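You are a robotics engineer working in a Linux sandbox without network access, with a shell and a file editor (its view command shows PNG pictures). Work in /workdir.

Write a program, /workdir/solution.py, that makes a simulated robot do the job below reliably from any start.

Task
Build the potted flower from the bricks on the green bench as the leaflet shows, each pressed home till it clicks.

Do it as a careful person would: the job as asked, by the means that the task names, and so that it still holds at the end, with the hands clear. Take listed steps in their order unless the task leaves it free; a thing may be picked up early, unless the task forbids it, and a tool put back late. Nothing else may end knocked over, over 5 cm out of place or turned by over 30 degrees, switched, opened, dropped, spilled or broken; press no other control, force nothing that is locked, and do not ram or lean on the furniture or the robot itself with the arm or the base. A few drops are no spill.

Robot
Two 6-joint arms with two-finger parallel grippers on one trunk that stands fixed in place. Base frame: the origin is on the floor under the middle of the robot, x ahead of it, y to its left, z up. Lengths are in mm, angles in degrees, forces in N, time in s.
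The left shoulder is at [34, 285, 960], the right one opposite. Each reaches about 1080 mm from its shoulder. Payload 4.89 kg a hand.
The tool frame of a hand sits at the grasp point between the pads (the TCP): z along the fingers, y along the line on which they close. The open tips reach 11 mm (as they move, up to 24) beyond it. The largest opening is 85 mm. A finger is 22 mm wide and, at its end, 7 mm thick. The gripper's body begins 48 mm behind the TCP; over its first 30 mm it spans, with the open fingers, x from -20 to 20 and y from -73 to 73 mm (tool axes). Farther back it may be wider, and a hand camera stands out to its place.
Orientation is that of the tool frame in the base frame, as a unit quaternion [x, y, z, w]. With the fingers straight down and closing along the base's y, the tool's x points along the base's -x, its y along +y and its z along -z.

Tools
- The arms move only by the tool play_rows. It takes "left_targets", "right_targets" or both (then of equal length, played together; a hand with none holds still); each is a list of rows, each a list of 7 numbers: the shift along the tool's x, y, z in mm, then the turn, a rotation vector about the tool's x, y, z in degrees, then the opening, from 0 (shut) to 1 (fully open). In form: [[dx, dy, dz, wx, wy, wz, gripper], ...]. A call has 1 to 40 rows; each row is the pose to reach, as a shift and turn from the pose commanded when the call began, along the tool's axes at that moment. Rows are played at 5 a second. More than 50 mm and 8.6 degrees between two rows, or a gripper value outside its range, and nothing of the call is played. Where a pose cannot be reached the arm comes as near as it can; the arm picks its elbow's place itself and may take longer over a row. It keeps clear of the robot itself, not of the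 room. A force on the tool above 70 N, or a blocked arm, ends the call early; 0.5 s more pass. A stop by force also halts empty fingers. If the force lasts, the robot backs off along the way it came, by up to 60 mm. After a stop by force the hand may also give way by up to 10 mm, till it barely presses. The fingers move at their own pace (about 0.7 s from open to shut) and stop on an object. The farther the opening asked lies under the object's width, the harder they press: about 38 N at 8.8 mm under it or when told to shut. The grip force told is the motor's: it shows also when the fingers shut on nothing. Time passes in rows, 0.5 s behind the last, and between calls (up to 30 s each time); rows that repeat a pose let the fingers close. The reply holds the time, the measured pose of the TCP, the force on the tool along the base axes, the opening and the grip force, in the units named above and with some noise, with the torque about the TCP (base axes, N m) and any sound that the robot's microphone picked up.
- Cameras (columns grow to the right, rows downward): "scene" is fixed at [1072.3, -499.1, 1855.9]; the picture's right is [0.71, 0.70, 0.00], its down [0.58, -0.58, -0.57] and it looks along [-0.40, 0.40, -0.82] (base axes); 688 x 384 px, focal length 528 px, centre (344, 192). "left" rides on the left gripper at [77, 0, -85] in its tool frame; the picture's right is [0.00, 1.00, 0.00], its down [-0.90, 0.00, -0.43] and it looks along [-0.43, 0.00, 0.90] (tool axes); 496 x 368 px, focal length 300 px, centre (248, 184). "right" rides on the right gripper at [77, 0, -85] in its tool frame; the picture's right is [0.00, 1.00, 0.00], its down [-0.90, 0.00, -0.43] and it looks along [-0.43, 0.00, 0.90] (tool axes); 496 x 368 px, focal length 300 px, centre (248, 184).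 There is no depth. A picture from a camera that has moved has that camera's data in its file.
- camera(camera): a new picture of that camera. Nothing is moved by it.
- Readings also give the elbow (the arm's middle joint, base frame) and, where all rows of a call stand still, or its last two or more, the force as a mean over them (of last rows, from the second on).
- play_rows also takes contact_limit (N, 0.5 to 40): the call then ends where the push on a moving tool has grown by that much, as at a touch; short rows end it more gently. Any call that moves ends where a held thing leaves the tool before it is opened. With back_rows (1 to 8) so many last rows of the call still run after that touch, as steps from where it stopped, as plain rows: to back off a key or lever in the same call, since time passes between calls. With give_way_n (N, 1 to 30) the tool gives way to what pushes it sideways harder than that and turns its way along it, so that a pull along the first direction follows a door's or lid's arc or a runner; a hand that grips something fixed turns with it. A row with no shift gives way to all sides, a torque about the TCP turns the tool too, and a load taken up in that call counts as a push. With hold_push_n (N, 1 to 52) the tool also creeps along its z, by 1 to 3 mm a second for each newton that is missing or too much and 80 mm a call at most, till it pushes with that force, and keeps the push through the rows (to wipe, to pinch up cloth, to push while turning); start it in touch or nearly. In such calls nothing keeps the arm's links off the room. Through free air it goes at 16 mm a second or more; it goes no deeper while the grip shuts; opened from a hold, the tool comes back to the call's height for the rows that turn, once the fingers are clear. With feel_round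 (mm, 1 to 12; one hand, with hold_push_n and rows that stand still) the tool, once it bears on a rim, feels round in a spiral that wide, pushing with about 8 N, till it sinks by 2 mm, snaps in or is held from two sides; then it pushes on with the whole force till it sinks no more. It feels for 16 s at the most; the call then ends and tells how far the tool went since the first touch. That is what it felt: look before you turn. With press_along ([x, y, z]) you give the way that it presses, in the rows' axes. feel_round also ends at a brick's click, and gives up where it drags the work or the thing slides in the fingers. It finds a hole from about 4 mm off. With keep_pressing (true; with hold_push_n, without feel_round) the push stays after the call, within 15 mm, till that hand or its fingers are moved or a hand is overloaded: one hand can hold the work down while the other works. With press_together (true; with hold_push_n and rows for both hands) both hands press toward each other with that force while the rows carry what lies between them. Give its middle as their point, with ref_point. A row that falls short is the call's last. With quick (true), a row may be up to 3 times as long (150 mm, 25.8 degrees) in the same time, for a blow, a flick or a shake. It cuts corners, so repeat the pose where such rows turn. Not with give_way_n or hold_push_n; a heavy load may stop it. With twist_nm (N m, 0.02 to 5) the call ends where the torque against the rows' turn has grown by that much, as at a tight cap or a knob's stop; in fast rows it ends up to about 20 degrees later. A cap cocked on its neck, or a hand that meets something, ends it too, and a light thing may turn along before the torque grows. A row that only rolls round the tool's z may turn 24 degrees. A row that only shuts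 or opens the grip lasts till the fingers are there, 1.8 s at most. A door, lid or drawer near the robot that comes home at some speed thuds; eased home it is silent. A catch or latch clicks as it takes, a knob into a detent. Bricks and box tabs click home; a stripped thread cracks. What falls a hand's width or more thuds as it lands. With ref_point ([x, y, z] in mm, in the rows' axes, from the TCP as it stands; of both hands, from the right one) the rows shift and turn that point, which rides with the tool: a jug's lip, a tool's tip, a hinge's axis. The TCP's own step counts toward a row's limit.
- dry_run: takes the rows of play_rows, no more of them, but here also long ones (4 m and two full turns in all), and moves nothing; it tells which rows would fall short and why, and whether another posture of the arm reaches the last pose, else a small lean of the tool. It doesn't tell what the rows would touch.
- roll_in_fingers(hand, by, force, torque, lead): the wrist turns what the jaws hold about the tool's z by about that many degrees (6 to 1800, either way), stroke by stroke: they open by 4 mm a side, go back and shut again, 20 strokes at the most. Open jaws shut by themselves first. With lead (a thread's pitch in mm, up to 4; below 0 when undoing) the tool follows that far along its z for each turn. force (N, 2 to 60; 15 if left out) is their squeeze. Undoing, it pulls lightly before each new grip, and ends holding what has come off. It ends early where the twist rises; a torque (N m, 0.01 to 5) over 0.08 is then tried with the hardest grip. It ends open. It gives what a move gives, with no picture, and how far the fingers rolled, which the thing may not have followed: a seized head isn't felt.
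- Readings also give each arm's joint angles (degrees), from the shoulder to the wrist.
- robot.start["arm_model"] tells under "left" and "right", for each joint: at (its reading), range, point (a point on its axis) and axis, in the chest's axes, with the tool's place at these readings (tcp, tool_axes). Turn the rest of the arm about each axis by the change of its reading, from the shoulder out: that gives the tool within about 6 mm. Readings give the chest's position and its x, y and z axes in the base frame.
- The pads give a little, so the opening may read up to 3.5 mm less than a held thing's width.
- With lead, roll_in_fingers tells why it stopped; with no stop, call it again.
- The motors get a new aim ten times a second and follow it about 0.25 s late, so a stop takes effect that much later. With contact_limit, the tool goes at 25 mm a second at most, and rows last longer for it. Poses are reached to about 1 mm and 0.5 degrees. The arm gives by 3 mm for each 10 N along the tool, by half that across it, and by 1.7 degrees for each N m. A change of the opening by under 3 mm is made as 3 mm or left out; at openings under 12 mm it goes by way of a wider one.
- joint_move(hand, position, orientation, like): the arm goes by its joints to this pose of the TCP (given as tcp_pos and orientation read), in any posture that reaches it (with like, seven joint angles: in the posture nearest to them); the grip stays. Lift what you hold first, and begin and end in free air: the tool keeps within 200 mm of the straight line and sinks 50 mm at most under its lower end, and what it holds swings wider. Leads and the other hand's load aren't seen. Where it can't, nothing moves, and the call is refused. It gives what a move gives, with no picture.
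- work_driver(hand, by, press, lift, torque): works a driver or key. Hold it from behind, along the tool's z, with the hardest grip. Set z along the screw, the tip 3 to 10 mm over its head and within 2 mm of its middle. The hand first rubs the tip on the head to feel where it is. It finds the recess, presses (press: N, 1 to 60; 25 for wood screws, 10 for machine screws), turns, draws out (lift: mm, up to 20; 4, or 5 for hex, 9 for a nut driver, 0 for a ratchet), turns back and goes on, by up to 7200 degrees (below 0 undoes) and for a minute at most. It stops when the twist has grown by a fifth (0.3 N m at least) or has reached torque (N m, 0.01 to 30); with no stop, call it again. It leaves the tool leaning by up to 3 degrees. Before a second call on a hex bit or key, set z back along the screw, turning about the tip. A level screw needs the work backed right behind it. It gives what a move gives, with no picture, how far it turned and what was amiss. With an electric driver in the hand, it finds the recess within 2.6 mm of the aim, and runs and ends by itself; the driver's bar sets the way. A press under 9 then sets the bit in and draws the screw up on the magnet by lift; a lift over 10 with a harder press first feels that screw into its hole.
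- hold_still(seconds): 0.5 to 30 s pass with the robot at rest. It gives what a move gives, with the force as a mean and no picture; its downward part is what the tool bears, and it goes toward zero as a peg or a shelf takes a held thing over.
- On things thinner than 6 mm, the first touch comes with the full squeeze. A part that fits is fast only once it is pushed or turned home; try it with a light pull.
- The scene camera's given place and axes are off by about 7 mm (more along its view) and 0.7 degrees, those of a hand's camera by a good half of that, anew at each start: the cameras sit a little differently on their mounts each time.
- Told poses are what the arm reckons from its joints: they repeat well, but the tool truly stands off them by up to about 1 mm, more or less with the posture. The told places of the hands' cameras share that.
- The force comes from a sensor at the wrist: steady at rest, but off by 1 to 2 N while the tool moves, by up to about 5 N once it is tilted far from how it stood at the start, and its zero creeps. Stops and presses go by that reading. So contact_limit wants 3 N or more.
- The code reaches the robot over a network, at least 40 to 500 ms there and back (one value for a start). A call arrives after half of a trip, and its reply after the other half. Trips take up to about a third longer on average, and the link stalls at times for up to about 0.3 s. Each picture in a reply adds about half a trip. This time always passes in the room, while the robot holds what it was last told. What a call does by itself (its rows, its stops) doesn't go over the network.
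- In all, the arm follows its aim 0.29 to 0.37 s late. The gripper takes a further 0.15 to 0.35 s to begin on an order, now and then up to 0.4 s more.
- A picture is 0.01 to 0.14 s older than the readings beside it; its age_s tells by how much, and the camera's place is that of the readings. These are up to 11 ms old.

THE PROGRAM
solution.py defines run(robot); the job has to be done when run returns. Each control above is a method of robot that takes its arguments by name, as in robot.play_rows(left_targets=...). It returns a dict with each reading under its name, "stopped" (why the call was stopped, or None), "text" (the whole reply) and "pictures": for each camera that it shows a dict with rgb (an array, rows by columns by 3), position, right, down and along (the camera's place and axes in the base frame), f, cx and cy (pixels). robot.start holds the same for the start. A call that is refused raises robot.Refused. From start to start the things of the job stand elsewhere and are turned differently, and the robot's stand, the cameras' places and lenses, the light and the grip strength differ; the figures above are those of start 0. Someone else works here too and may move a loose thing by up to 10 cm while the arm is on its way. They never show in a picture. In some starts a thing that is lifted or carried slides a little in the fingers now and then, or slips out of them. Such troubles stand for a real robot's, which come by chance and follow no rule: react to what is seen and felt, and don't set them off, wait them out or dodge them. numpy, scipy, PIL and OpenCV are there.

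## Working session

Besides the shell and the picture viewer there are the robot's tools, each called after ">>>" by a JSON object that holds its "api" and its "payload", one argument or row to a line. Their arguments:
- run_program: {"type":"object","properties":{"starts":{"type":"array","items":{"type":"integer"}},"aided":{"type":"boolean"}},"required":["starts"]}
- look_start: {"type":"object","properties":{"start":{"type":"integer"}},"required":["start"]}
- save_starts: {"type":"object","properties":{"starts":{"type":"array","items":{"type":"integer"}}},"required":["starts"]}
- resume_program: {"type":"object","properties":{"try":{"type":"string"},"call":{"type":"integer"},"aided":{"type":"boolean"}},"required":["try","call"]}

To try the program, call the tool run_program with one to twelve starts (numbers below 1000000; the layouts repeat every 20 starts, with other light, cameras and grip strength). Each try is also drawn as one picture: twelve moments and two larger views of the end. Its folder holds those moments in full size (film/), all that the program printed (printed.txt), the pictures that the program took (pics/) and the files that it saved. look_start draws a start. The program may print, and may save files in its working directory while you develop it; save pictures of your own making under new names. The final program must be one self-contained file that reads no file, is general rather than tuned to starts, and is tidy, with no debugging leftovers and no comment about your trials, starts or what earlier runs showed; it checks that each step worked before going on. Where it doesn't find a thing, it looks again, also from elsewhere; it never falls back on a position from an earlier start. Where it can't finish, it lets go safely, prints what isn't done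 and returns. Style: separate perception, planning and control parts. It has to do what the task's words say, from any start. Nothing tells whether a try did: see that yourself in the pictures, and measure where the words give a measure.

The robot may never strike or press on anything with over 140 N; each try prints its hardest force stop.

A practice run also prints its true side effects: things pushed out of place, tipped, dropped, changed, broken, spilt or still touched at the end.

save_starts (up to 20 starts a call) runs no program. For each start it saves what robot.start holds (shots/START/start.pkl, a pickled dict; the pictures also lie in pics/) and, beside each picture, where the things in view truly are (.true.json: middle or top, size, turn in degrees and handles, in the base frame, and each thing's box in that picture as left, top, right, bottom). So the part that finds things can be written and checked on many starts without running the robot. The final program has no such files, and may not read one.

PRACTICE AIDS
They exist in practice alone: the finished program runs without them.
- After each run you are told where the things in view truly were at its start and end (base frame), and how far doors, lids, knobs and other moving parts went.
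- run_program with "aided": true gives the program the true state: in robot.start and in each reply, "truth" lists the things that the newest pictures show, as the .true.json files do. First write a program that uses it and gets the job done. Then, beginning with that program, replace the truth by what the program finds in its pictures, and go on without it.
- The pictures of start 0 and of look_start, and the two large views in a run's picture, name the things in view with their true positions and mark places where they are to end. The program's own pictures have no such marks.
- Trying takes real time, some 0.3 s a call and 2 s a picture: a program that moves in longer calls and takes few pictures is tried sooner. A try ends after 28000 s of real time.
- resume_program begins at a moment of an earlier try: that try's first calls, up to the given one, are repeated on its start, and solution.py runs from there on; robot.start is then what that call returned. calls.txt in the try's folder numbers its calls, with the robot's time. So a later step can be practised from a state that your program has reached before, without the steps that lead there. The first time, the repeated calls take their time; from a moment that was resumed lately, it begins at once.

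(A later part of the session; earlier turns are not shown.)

View /tmp/m.png

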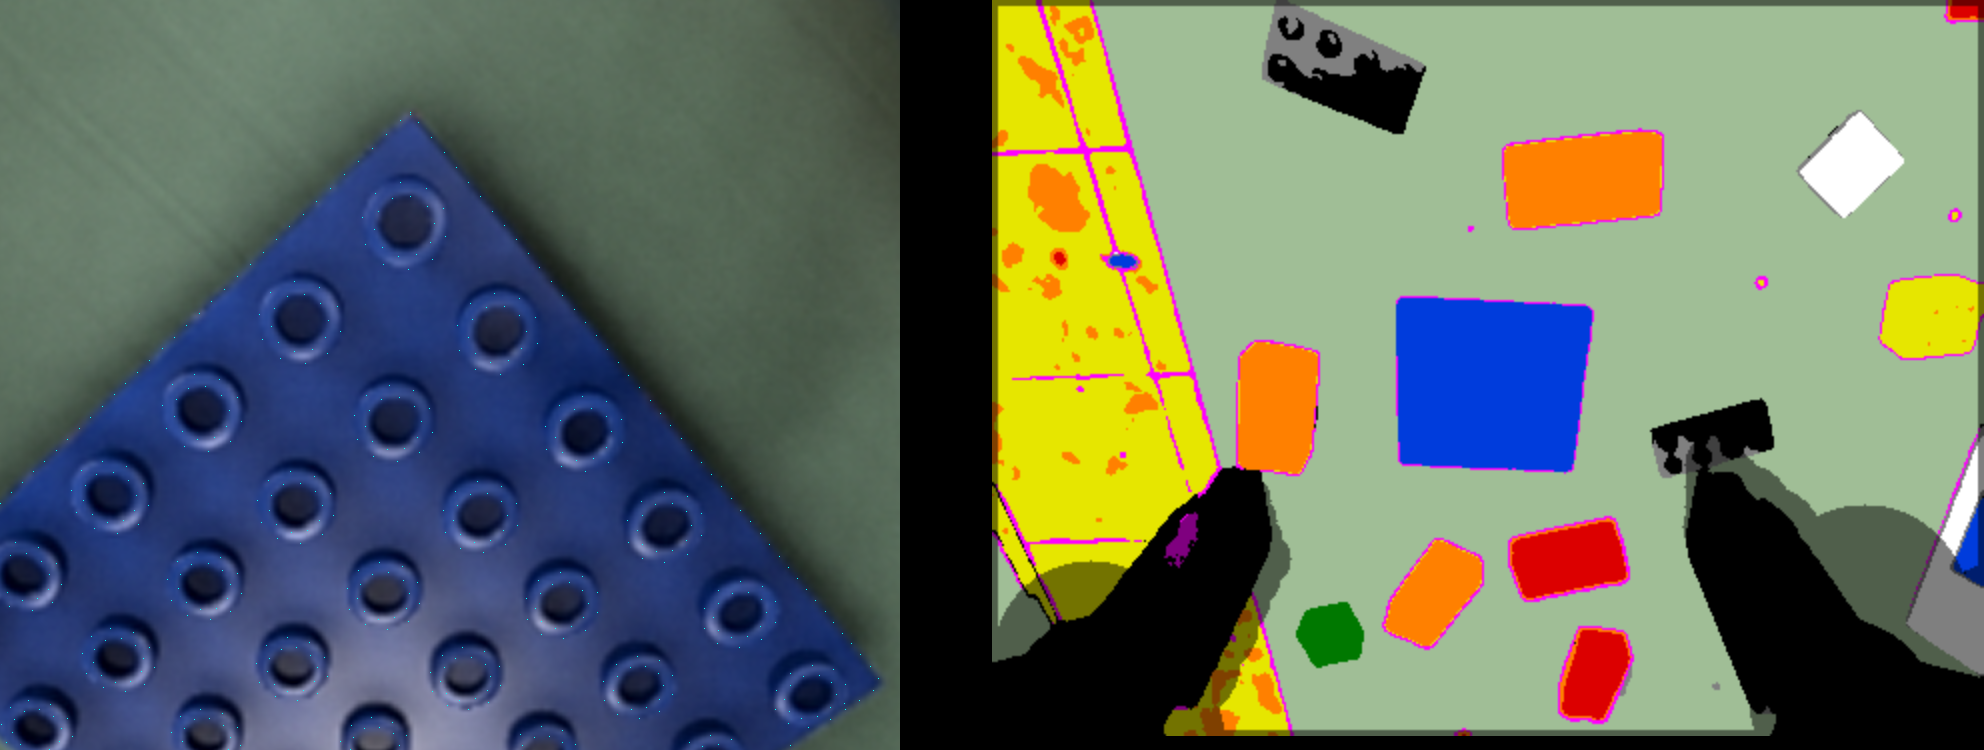

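```bash
cd /workdir; ls -la . src dev runs; wc -l src/*.py dev/*.py
```

```text
.:
total 56
drwxr-xr-x  8 agent agent  4096 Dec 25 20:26 .
drwxr-xr-x 22 root  root   4096 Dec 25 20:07 ..
drwxr-xr-x  2 agent agent  4096 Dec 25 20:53 dev
drwxr-xr-x  2 agent agent  4096 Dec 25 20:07 pics
drwxr-xr-x 10 agent agent  4096 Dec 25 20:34 runs
drwxr-xr-x 22 agent agent  4096 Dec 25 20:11 shots
-rw-r--r--  1 agent agent 22839 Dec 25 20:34 solution.py
drwxr-xr-x  2 agent agent  4096 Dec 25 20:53 src
drwxr-xr-x  3 agent agent  4096 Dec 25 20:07 start0

dev:
total 60
drwxr-xr-x 2 agent agent 4096 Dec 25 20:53 .
drwxr-xr-x 8 agent agent 4096 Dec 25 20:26 ..
-rw-r--r-- 1 agent agent 2019 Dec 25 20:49 colours.py
-rw-r--r-- 1 agent agent 1259 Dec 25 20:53 common.py
-rw-r--r-- 1 agent agent 6127 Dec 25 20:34 exp1.py
-rw-r--r-- 1 agent agent  928 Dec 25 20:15 far.py
-rw-r--r-- 1 agent agent 1494 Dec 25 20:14 layouts.py
-rw-r--r-- 1 agent agent 1331 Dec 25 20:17 leaf.json
-rw-r--r-- 1 agent agent 2468 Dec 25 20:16 leaf_dev.py
-rw-r--r-- 1 agent agent 1271 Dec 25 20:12 lib0.py
-rw-r--r-- 1 agent agent  759 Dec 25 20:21 mont.py
-rw-r--r-- 1 agent agent 1646 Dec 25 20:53 t_cal.py
-rw-r--r-- 1 agent agent  666 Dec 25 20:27 t_ik.py
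-rw-r--r-- 1 agent agent  575 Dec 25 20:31 wrap.py

runs:
total 40
drwxr-xr-x 10 agent agent 4096 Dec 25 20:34 .
drwxr-xr-x  8 agent agent 4096 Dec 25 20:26 ..
drwxr-xr-x  4 agent agent 4096 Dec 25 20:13 002_start0
drwxr-xr-x  3 agent agent 4096 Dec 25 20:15 003_start19
drwxr-xr-x  4 agent agent 4096 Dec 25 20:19 004_start0
drwxr-xr-x  4 agent agent 4096 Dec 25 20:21 005_start0
drwxr-xr-x  4 agent agent 4096 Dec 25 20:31 006_start0
drwxr-xr-x  3 agent agent 4096 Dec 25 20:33 007_start0
drwxr-xr-x  4 agent agent 4096 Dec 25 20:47 008_start0
drwxr-xr-x  4 agent agent 4096 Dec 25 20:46 008_start17

src:
total 48
drwxr-xr-x 2 agent agent  4096 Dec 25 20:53 .
drwxr-xr-x 8 agent agent  4096 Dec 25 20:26 ..
-rw-r--r-- 1 agent agent  6848 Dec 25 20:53 a_model.py
-rw-r--r-- 1 agent agent 17639 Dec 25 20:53 b_see.py
-rw-r--r-- 1 agent agent  5981 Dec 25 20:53 c_plan.py
-rw-r--r-- 1 agent agent  3306 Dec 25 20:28 d_control.py
  196 src/a_model.py
  350 src/b_see.py
  111 src/c_plan.py
   80 src/d_control.py
   33 dev/colours.py
   16 dev/common.py
   96 dev/exp1.py
   20 dev/far.py
   24 dev/layouts.py
   37 dev/leaf_dev.py
   29 dev/lib0.py
   12 dev/mont.py
   25 dev/t_cal.py
   10 dev/t_ik.py
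   18 dev/wrap.py
 1057 total
```

```bash
cd /workdir; cat src/a_model.py src/b_see.py
```

```text
"""Builds the potted flower of the brick leaflet.

The file has five parts: what is known beforehand (bricks, leaflet, robot), perception, planning,
control, and the job itself. Lengths are in mm, angles in degrees, forces in N; a pose is a 4 x 4 matrix.
"""
from collections import namedtuple
from dataclasses import dataclass
from functools import cached_property, lru_cache

import cv2
import numpy as np
from scipy.spatial.transform import Rotation

# ======================================================================================================
# What is known beforehand
# ======================================================================================================

PITCH, PLAY = 16.0, 0.2
BRICK, PLATE = 19.2, 6.4
STUD_HEIGHT, STUD_RADIUS, STUD_BORE = 4.5, 4.7, 3.3
USUAL_BENCH_HEIGHT = 740.0


class Kind(namedtuple("Kind", "colour long wide height studded")):
    """A sort of part. Its frame sits in the middle of its underside, x along its length, z up."""

    @property
    def size(self):
        return np.array([self.long * PITCH - PLAY, self.wide * PITCH - PLAY, self.height])

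    @property
    def top(self):
        return self.height + STUD_HEIGHT * self.studded

    @property
    def studs(self):
        grid = [((i - (self.long - 1) / 2) * PITCH, (j - (self.wide - 1) / 2) * PITCH)
                for i in range(self.long) for j in range(self.wide)]
        return np.array(grid if self.studded else []).reshape(-1, 2)

    def __str__(self):
        sort = "brick" if self.height == BRICK else "plate" if self.studded else "tile"
        return f"{self.colour} {self.wide}x{self.long} {sort}"


BASE = Kind("blue", 6, 6, PLATE, True)
POT = Kind("orange", 4, 2, BRICK, True)
SOIL = Kind("black", 4, 2, PLATE, True)
STEM = Kind("green", 2, 2, BRICK, True)
LEAVES = Kind("green", 6, 2, PLATE, True)
LONG_PETAL = Kind("red", 4, 2, BRICK, True)
SHORT_PETAL = Kind("red", 2, 2, BRICK, True)
HEART = Kind("yellow", 2, 2, BRICK, True)
CAP = Kind("white", 2, 2, PLATE, False)

# The leaflet's steps 2 to 11, layer on layer over the base plate: (kind, x, y in studs, turn).
LAYERS = (
    ((POT, 0, -1, 0), (POT, 0, 1, 0)),
    ((POT, -1, 0, 90), (POT, 1, 0, 90)),
    ((SOIL, 0, -1, 0), (SOIL, 0, 1, 0)),
    ((STEM, 0, 0, 0),),
    ((LEAVES, 0, 0, 0),),
    ((STEM, 0, 0, 0),),
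    ((LONG_PETAL, 0, 0, 0),),
    ((HEART, 0, 0, 0), (SHORT_PETAL, -2, 0, 0), (SHORT_PETAL, 2, 0, 0)),
    ((LONG_PETAL, 0, 0, 0),),
    ((CAP, 0, 0, 0),),
)

LEAFLET_WIDTH, LEAFLET_HEIGHT, LEAFLET_DEPTH, LEAFLET_LEAN = 420.0, 297.0, 193.0, 27.0

ARM_FOOT = {"right": np.array([60.0, -420.0, 960.0]), "left": np.array([60.0, 420.0, 960.0])}
ARM_INWARD = {"right": 1.0, "left": -1.0}
UPPER_ARM, FOREARM, WRIST_ASIDE, WRIST_AHEAD, WRIST_TO_TCP = 425.0, 392.0, 136.0, 100.0, 242.0
FULL_OPENING = 85.0
CAMERA_MOUNT = np.array([[0, -0.90251, -0.43067, 76.9], [1, 0, 0, 0], [0, -0.43067, 0.90251, -84.3], [0, 0, 0, 1]])


def tip_reach(opening):
    """How far the fingertips stand beyond the TCP: they swing on links as they close."""
    return np.sqrt(57.5 ** 2 - (opening / 2 - 5.5) ** 2) - 33.1


def pose(position=(0, 0, 0), turn=(0, 0, 0)):
    """A pose from a position and a rotation vector."""
    result = np.eye(4)
    result[:3, :3] = Rotation.from_rotvec(turn, degrees=True).as_matrix()
    result[:3, 3] = position
    return result


def level_pose(x, y, z, yaw):
    return pose((x, y, z), (0, 0, yaw))


def shifted(start, shift):
    """The same pose, moved along the base axes."""
    return pose(shift) @ start


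def inverse(frame):
    return np.linalg.inv(frame)


def carry(frame, points):
    return np.asarray(points) @ frame[:3, :3].T + frame[:3, 3]


def heading(vector):
    return np.degrees(np.arctan2(vector[1], vector[0]))


def wrap(angle, period=360.0):
    return (angle + period / 2) % period - period / 2


def turn_between(first, second):
    return np.degrees(Rotation.from_matrix(first[:3, :3].T @ second[:3, :3]).magnitude())


def tool_pose(position, yaw, tilt=0.0):
    """Fingers down, turned by yaw, then tilted about their closing line; a positive tilt lifts the camera."""
    return level_pose(*position, yaw) @ pose(turn=(0, 180 + tilt, 0))


def yaw_and_tilt(tool):
    yaw = heading(tool[:3, 1]) - 90
    return yaw, np.degrees(np.arctan2(tool[2, 0], -tool[2, 2]))


@lru_cache(maxsize=None)
def hand_balls(opening):
    """Balls (x, y, z, radius in the tool frame) that cover the fingers, and those that cover the rest."""
    half, tip = opening / 2, tip_reach(opening)
    fingers = [(x, side * (half + radius), tip - back, radius) for side in (-1, 1)
               for back, radius in ((3.5, 3.5), (9, 4), (15, 5), (22, 6), (30, 7))
               for x in np.linspace(radius - 11, 11 - radius, 4)]
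    joint, knuckle = np.array([half + 22, tip - 51]), np.array([59, -80])
    body = [(x, side * y, z, 10) for side in (-1, 1) for x in (-9, 9)
            for y, z in [(half + 11, tip - 40)] + [joint + (knuckle - joint) * t for t in (0, 0.33, 0.66, 1)]]
    body += [(0, y, -70, 22) for y in (-36, -12, 12, 36)] + [(0, 0, -100, 39), (50, 0, -105, 20)]
    body += [(84, y, -97, 27) for y in (-10, 10)]
    return np.array(fingers), np.array(body, float)


def leaflet_boxes(foot):
    """The leaning board and the prop behind it; its frame is in the middle of the board's lower edge."""
    board = foot @ pose(turn=(-LEAFLET_LEAN, 0, 0)) @ pose((0, 2, LEAFLET_HEIGHT / 2))
    prop = foot @ pose((0, LEAFLET_DEPTH - 55, 75))
    return [(board, np.array([LEAFLET_WIDTH / 2 + 6, 8, LEAFLET_HEIGHT / 2 + 6])),
            (prop, np.array([LEAFLET_WIDTH / 2 + 6, 60, 75]))]


Slot = namedtuple("Slot", "step kind place")


def leaflet_slots():
    """Where each part belongs in the base plate's frame, in building order."""
    slots, floor = [], BASE.height
    for step, layer in enumerate(LAYERS, start=2):
        slots += [Slot(step, kind, level_pose(x * PITCH, y * PITCH, floor, turn)) for kind, x, y, turn in layer]
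        floor += layer[0][0].height
    return slots


SLOTS = leaflet_slots()


@dataclass(eq=False)
class Part:
    kind: Kind
    pose: np.ndarray

    @property
    def middle(self):
        return carry(self.pose, (0, 0, self.kind.height / 2))

    @property
    def upright(self):
        return self.pose[2, 2] > 0.99

    @property
    def box(self):
        """Its bounds with the studs, as (pose of the middle, half sizes)."""
        half = np.append(self.kind.size[:2], self.kind.top) / 2
        return self.pose @ pose((0, 0, half[2])), half


def assembly(base_pose, count):
    """The base plate with the first so many parts on it."""
    return [Part(BASE, base_pose)] + [Part(slot.kind, base_pose @ slot.place) for slot in SLOTS[:count]]


class Trouble(Exception):
    """A step that did not work out; the job decides what to try next."""


# ======================================================================================================
# Perception
# ======================================================================================================

LABELS = {name: number for number, name in
          enumerate(("other", "bench", "grey", "white", "black", "red", "orange", "yellow", "green", "blue"))}
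BENCH_COLOUR = np.float32([120, 150, 128])


def sample(image, pixels):
    """The image, interpolated at an array (rows x columns x 2) of pixel places."""
    return cv2.remap(image, np.float32(pixels - 0.5), None, cv2.INTER_LINEAR, borderMode=cv2.BORDER_REPLICATE)


class View:
    """One picture with its camera. `fix` is how the camera truly sits against its told place."""

    def __init__(self, picture, fix=np.eye(4), opening=None):
        self.told = pose(picture["position"])
        self.told[:3, :3] = Rotation.from_matrix(np.c_[picture["right"], picture["down"], picture["along"]]).as_matrix()
        self.fix, self.opening = fix, opening
        self.focal, self.centre = picture["f"], np.array([picture["cx"], picture["cy"]])
        self.rgb = np.float32(picture["rgb"])
        self.size = np.array(self.rgb.shape[1::-1])

    @property
    def camera(self):
        return self.told @ self.fix

    @property
    def tool(self):
        return self.told @ inverse(CAMERA_MOUNT)

    def pinhole(self, local):
        return self.focal * local[..., :2] / np.maximum(local[..., 2:], 1.0) + self.centre

    def project(self, points):
        return self.pinhole(carry(inverse(self.camera), points))

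    def scale_at(self, point):
        """Pixels for each millimetre."""
        return self.focal / max(carry(inverse(self.camera), point)[2], 1.0)

    def on_level(self, pixels, height):
        """Where the rays through these pixels meet a level plane."""
        flat = (np.asarray(pixels, float) - self.centre) / self.focal
        rays = np.concatenate([flat, np.ones_like(flat[..., :1])], -1) @ self.camera[:3, :3].T
        return self.camera[:3, 3] + rays * ((self.camera[2, 3] - height) / np.maximum(-rays[..., 2:], 1e-3))

    def look_up(self, image, pixels):
        at = np.clip(pixels, 0, self.size - 1).astype(np.int32)
        return image[at[..., 1], at[..., 0]]

    def outline(self, box):
        """A mask of where a box shows."""
        frame, half = box
        corners = carry(frame, half * np.array([(x, y, z) for x in (-1, 1) for y in (-1, 1) for z in (-1, 1)]))
        hull = cv2.convexHull(np.int32(np.clip(self.project(corners) - 0.5, -2e4, 2e4).round()))
        return cv2.fillConvexPoly(np.zeros(self.rgb.shape[:2], np.uint8), hull, 1) > 0

    @cached_property
    def open_field(self):
        """A mask of the pixels that are neither on the border nor behind the hand's own fingers."""
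        mask = np.zeros(self.rgb.shape[:2], np.uint8)
        mask[3:-3, 3:-3] = 1
        if self.opening is not None:
            balls = np.vstack(hand_balls(round(self.opening)))
            local = carry(inverse(CAMERA_MOUNT @ self.fix), balls[:, :3])
            for middle, radius in zip(local, balls[:, 3]):
                if middle[2] > 2 * radius:
                    spot = tuple(int(value) for value in self.pinhole(middle))
                    cv2.circle(mask, spot, int(self.focal * (1.25 * radius + 1.5) / middle[2]), 0, -1)
        return mask > 0

    @cached_property
    def smooth(self):
        return cv2.GaussianBlur(self.rgb, (0, 0), 0.7)

    @cached_property
    def labels(self):
        """A colour name for each pixel, judged against the bench round it to cancel light and colour cast."""
        image = cv2.GaussianBlur(self.rgb, (0, 0), 1.0)
        hue, saturation, value = cv2.split(cv2.cvtColor(image / 255, cv2.COLOR_RGB2HSV))
        bench = (hue > 70) & (hue < 190) & (saturation > 0.08) & (saturation < 0.42) & (value > 0.2)
        usual = np.median(image[bench], 0) if bench.sum() > 500 else BENCH_COLOUR
        for _ in range(2):
            weighted = np.dstack([image, np.ones_like(hue)]) * bench[..., None]
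            local = cv2.GaussianBlur(cv2.resize(weighted, None, fx=0.125, fy=0.125, interpolation=cv2.INTER_AREA),
                                     (0, 0), 4)
            local = cv2.resize((local[..., :3] + 0.02 * usual) / (local[..., 3:] + 0.02), tuple(self.size))
            hue, saturation, value = cv2.split(cv2.cvtColor(image / local * BENCH_COLOUR / 150, cv2.COLOR_RGB2HSV))
            bench = (hue > 95) & (hue < 175) & (saturation > 0.115) & (saturation < 0.36) & (value > 0.4)
        hue = (hue + 40) % 360 - 40
        pale = saturation < 0.115
        tests = {"bench": bench,
                 "white": (saturation < 0.2) & (value > 1.15),
                 "black": ((saturation < 0.38) & (value < 0.45)) | (pale & (value < 0.7)),
                 "grey": pale,
                 "red": (hue < 11) & (saturation > 0.2),
                 "orange": (hue < 34) & (saturation > 0.25),
                 "yellow": (hue > 34) & (hue < 65) & (saturation > 0.3),
                 "green": (hue > 105) & (hue < 165) & (saturation > 0.36),
                 "blue": (hue > 200) & (hue < 255)}
        return np.select(list(tests.values()), [LABELS[name] for name in tests]).astype(np.uint8)

    def shows(self, *colours):
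        return np.isin(self.labels, [LABELS[colour] for colour in colours]) & self.open_field

    @cached_property
    def slopes(self):
        return [cv2.Sobel(self.smooth, cv2.CV_32F, 1 - axis, axis, scale=0.125) for axis in (0, 1)]

    @cached_property
    def noise(self):
        """The colour slope (levels for each pixel) that grain alone makes."""
        return max(0.8, float(np.median(np.linalg.norm(self.slopes[0][::3, ::3], axis=2))))

    @cached_property
    def grain(self):
        """Edge directions as complex numbers of doubled angle: size 1 on a clear edge, 0 on plain ground."""
        x, y = self.slopes
        xx, yy, xy = (cv2.GaussianBlur((a * b).sum(2), (0, 0), 0.8) for a, b in ((x, x), (y, y), (x, y)))
        return np.complex64((xx - yy + 2j * xy) / (xx + yy + (4 * self.noise) ** 2) * self.open_field)


@lru_cache(maxsize=None)
def edge_model(kind):
    """Points on a part's edges, each as five rows: place, direction, the two faces' normals, the faces' widths."""
    rows, size, axes = [], kind.size, np.eye(3)
    for along, first, second in ((0, 1, 2), (1, 0, 2), (2, 0, 1)):
        for a, b in ((-1, -1), (-1, 1), (1, -1), (1, 1)):
            corner = (a * axes[first] + b * axes[second] + axes[2]) * size / 2
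            for t in np.linspace(-1, 1, int(size[along] / 2.2)) * (size[along] / 2 - 1.5):
                rows.append((corner + t * axes[along], axes[along], a * axes[first], b * axes[second],
                             (size[second], size[first], 0)))
    for x, y in kind.studs:
        for radius, phase in ((STUD_RADIUS, 0.0), (STUD_BORE, 0.5)):
            for angle in (np.arange(10) + phase) * np.pi / 5:
                c, s = np.cos(angle), np.sin(angle)
                rows.append(((x + radius * c, y + radius * s, kind.top), (-s, c, 0), axes[2], axes[2], (99, 99, 1)))
    return np.array(rows, float)


def hidden_by(part, eye, points):
    """Which of the points the part's body or studs hide from the eye."""
    to_part = inverse(part.pose)
    start = carry(to_part, points)
    way = carry(to_part, eye) - start
    way[np.abs(way) < 1e-9] = 1e-9
    half = part.kind.size / 2 - 0.05
    low, high = ((0, 0, part.kind.height / 2) + np.array([-half, half])[:, None] - start) / way
    enter, leave = np.minimum(low, high).max(1), np.maximum(low, high).min(1)
    hidden = (enter < leave) & (leave > 0)
    if part.kind.studded:
        for level in part.kind.height + STUD_HEIGHT * np.array([0.0, 0.33, 0.66, 0.98]):
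            t = (level - start[:, 2]) / way[:, 2]
            spot = start[:, :2] + t[:, None] * way[:, :2]
            hidden |= ((t > -1e-6) & (np.abs(spot) < half[:2]).all(1)
                       & (np.linalg.norm(spot % PITCH - PITCH / 2, axis=1) < STUD_RADIUS + 0.3))
    return hidden


def unhidden(view, points, parts):
    eye = view.camera[:3, 3]
    seen = np.ones(len(points), bool)
    for part in parts:
        seen[seen] = ~hidden_by(part, eye, points[seen])
    return seen


def visible_edges(view, parts, others=()):
    """The edge points of the parts that face the camera unhidden: places, directions, whether on a stud."""
    eye, found = view.camera[:3, 3], []
    for part in parts:
        model = edge_model(part.kind)
        sight = carry(inverse(part.pose), eye) - model[:, 0]
        facing = np.einsum("nkj,nj->nk", model[:, 2:4], sight) / np.sum(sight ** 2, 1, keepdims=True)
        breadth = facing * model[:, 4, :2] * view.focal
        model = model[(breadth.max(1) > 0) & ((breadth.min(1) <= 0) | (breadth.min(1) > 3))]
        found.append(np.c_[carry(part.pose, model[:, 0]), model[:, 1] @ part.pose[:3, :3].T, model[:, 4, 2]])
    found = np.vstack(found)
    found = found[unhidden(view, found[:, :3], [*parts, *others])]
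    return found[:, :3], found[:, 3:6], found[:, 6] > 0


def visible_faces(view, parts, others=()):
    """Points spread over the parts' unhidden faces, with the colour label that each should show."""
    eye, points, labels = view.camera[:3, 3], [], []
    for part in parts:
        half = part.kind.size / 2
        ticks = [np.linspace(-1, 1, max(1, round(h / 4))) * (h - 4) if h > 5 else np.zeros(1) for h in half]
        for axis in range(3):
            side = np.sign((carry(inverse(part.pose), eye) - (0, 0, half[2]))[axis])
            if axis == 2 or half[2] > 5:
                grid = np.meshgrid(*[[side * half[i]] if i == axis else ticks[i] for i in range(3)])
                face = np.stack(grid, -1).reshape(-1, 3) + (0, 0, half[2] + 0.1 * (axis == 2))
                points.append(carry(part.pose, face))
                labels.append(np.full(len(face), LABELS[part.kind.colour]))
    points, labels = np.vstack(points), np.concatenate(labels)
    seen = unhidden(view, points, [*parts, *others])
    return points[seen], labels[seen]


def image_normals(view, points, directions):
    pixels = view.project(points)
    along = view.project(points + 0.1 * directions) - pixels
    along /= np.maximum(np.linalg.norm(along, axis=1, keepdims=True), 1e-9)
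    return pixels, along[:, ::-1] * (1, -1)


def nearest_edges(view, pixels, normals, reach):
    """Along each normal: the offset of the most likely picture edge, and how clear it is (0 to 1)."""
    steps = np.arange(-np.ceil(reach + 1), np.ceil(reach + 1) + 0.1, 0.5)
    line = pixels[:, None] + steps[None, :, None] * normals[:, None]
    along = (normals[:, ::-1] * (1, -1))[:, None]
    profile = sum(sample(view.smooth, line + aside * along) for aside in (-0.8, 0, 0.8)) / 3
    slope = np.linalg.norm(profile[:, 2:] - profile[:, :-2], axis=2)
    before, at, after = slope[:, :-2], slope[:, 1:-1], slope[:, 2:]
    peak = (at >= before) & (at > after)
    offsets = steps[2:-2] + 0.25 * (before - after) / np.minimum(before - 2 * at + after, -1e-6)
    merit = peak * np.sqrt(at) * np.exp(-np.minimum((offsets / reach) ** 2, 50))
    best = (np.arange(len(pixels)), merit.argmax(1))
    clear = at[best] ** 2 / (at[best] ** 2 + (5 * view.noise) ** 2)
    return np.where(peak[best], offsets[best], 0), clear * peak[best]


def align(sights, spread, reaches=(4, 3, 2, 1.5, 1.2, 1.2)):
    """Finds the numbers that lay model edges on picture edges.

    `sights(numbers)` lists (view, camera pose, parts, the pose to carry them by, things in front of them);
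    `spread` is how far each number is expected to stray from zero.
    """
    spread, numbers = np.array(spread, float), np.zeros(len(spread))
    for reach in reaches:
        matches = []
        for view, camera, parts, frame, others in sights(numbers):
            undo = view.camera @ inverse(camera) @ frame
            points, directions, on_stud = visible_edges(view, [Part(p.kind, undo @ p.pose) for p in parts], others)
            pixels, normals = image_normals(view, points, directions)
            keep = view.look_up(view.open_field, pixels)
            if keep.sum() < 12:
                return None
            pixels, normals = pixels[keep], normals[keep]
            offsets, clear = nearest_edges(view, pixels, normals, reach)
            matches.append((carry(inverse(undo), points[keep]), normals, np.sum(pixels * normals, 1) + offsets,
                            clear * np.where(on_stud[keep], STUD_TRUST, 1.0)))

        def misses(trial):
            return np.concatenate([np.sum(view.pinhole(carry(inverse(camera) @ frame, points)) * normals, 1) - aim
                                   for (view, camera, _, frame, _), (points, normals, aim, _)
                                   in zip(sights(trial), matches)])

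        trust, miss = np.concatenate([match[3] for match in matches]), misses(numbers)
        slopes = np.stack([misses(numbers + 0.01 * unit) - miss for unit in np.eye(len(spread))], 1) / 0.01
        step = np.zeros(len(spread))
        for _ in range(4):
            weights = trust / (1 + ((miss + slopes @ step) / (0.4 * reach)) ** 2) ** 2 / EDGE_ERROR ** 2
            step = -np.linalg.solve(slopes.T @ (weights[:, None] * slopes) + np.diag(spread ** -2.0),
                                    slopes.T @ (weights * miss) + numbers / spread ** 2)
        numbers = numbers + step
    return numbers


STUD_TRUST, EDGE_ERROR = 0.5, 1.5


def moved(parts, frame):
    return [Part(part.kind, frame @ part.pose) for part in parts]


def settle(view, parts, frame, spread, others=(), pivot=None, reaches=(4, 3, 2, 1.5, 1.2, 1.2)):
    """Refines the pose of a rigid group; it may shift along and turn about the pivot's axes within `spread`."""
    pivot = pose(frame[:3, 3]) if pivot is None else pivot
    rest = inverse(pivot) @ frame

    def placed(numbers):
        return pivot @ pose(numbers[:3], numbers[3:]) @ rest

    numbers = align(lambda trial: [(view, view.camera, parts, placed(trial), others)], spread, reaches)
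    return frame if numbers is None else placed(numbers)


Match = namedtuple("Match", "edges colour seen")


def judge(view, parts, others=()):
    """How well the picture bears the parts out: the share of edges, of colour, and of the parts that is in view."""
    points, directions, on_stud = visible_edges(view, parts, others)
    pixels, normals = image_normals(view, points, directions)
    keep = view.look_up(view.open_field, pixels)
    faces, labels = visible_faces(view, parts, others)
    spots = view.project(faces)
    shown = view.look_up(view.open_field, spots)
    if keep.sum() < 12 or not shown.any():
        return Match(0.0, 0.0, 0.0)
    offsets, clear = nearest_edges(view, pixels[keep], normals[keep], 2.0)
    agree = (view.look_up(view.grain, pixels[keep]) * np.conj(normals[keep] @ (1, 1j)) ** 2).real > 0
    support = np.sqrt(clear) * agree * (np.abs(offsets) < 1.2)
    edges = np.mean([support[group].mean() for group in (on_stud[keep], ~on_stud[keep]) if group.sum() > 5])
    return Match(edges, np.mean(view.look_up(view.labels, spots[shown]) == labels[shown]), keep.mean())


def sweep(view, parts, frames, shifts, others=()):
    """Tries each pose at each shift in the picture; gives the best score and its pose, shifted level."""
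    best = (-1.0, frames[0])
    for frame in frames:
        placed = moved(parts, frame)
        points, directions, on_stud = visible_edges(view, placed, others)
        faces, labels = visible_faces(view, placed, others)
        if len(points) < 12 or not len(faces):
            continue
        score = 0.0
        for group, share in ((on_stud, 0.4), (~on_stud, 0.6 if on_stud.any() else 1.0)):
            if group.any():
                thin = np.flatnonzero(group)[np.linspace(0, group.sum() - 1, min(group.sum(), 70)).astype(int)]
                pixels, normals = image_normals(view, points[thin], directions[thin])
                grain = view.look_up(view.grain, pixels + shifts[:, None])
                score = score + share * (grain @ np.complex64(np.conj(normals @ (1, 1j)) ** 2)).real / len(thin)
        thin = slice(None, None, 1 + len(faces) // 50)
        agree = view.look_up(view.labels, view.project(faces[thin]) + shifts[:, None]) == labels[thin]
        score = score + 0.5 * agree.mean(1)
        if score.max() > best[0]:
            middle = points.mean(0)
            way = view.on_level(view.project(middle) + shifts[score.argmax()], middle[2]) - middle
            best = (score.max(), shifted(frame, way))
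    return best


def shift_grid(radius, step):
    ticks = np.arange(-int(radius / step), int(radius / step) + 1) * step
    grid = np.stack(np.meshgrid(ticks, ticks), -1).reshape(-1, 2)
    return np.float32(grid[np.linalg.norm(grid, axis=1) <= radius + 1e-6])


def turned(frame, angles):
    """The pose turned about the upright through its own origin, once for each angle."""
    return [level_pose(*frame[:3, 3], angle) @ pose(-frame[:3, 3]) @ frame for angle in angles]


ON_BENCH = (10, 10, 0.3, 0.05, 0.05, 10)


def find_near(view, parts, frame, radius, angles, others=(), spread=ON_BENCH):
    """The pose of a rigid group that lies within the radius of a guess, turned by one of the angles."""
    scale = view.scale_at(frame[:3, 3])
    step = max(1.5, 1.2 * scale)
    frame = sweep(view, parts, turned(frame, angles), shift_grid(radius * scale, step), others)[1]
    frame = sweep(view, parts, turned(frame, (-4, -2, 0, 2, 4)), shift_grid(3 * step, step / 2), others)[1]
    return settle(view, parts, frame, spread, others)
```

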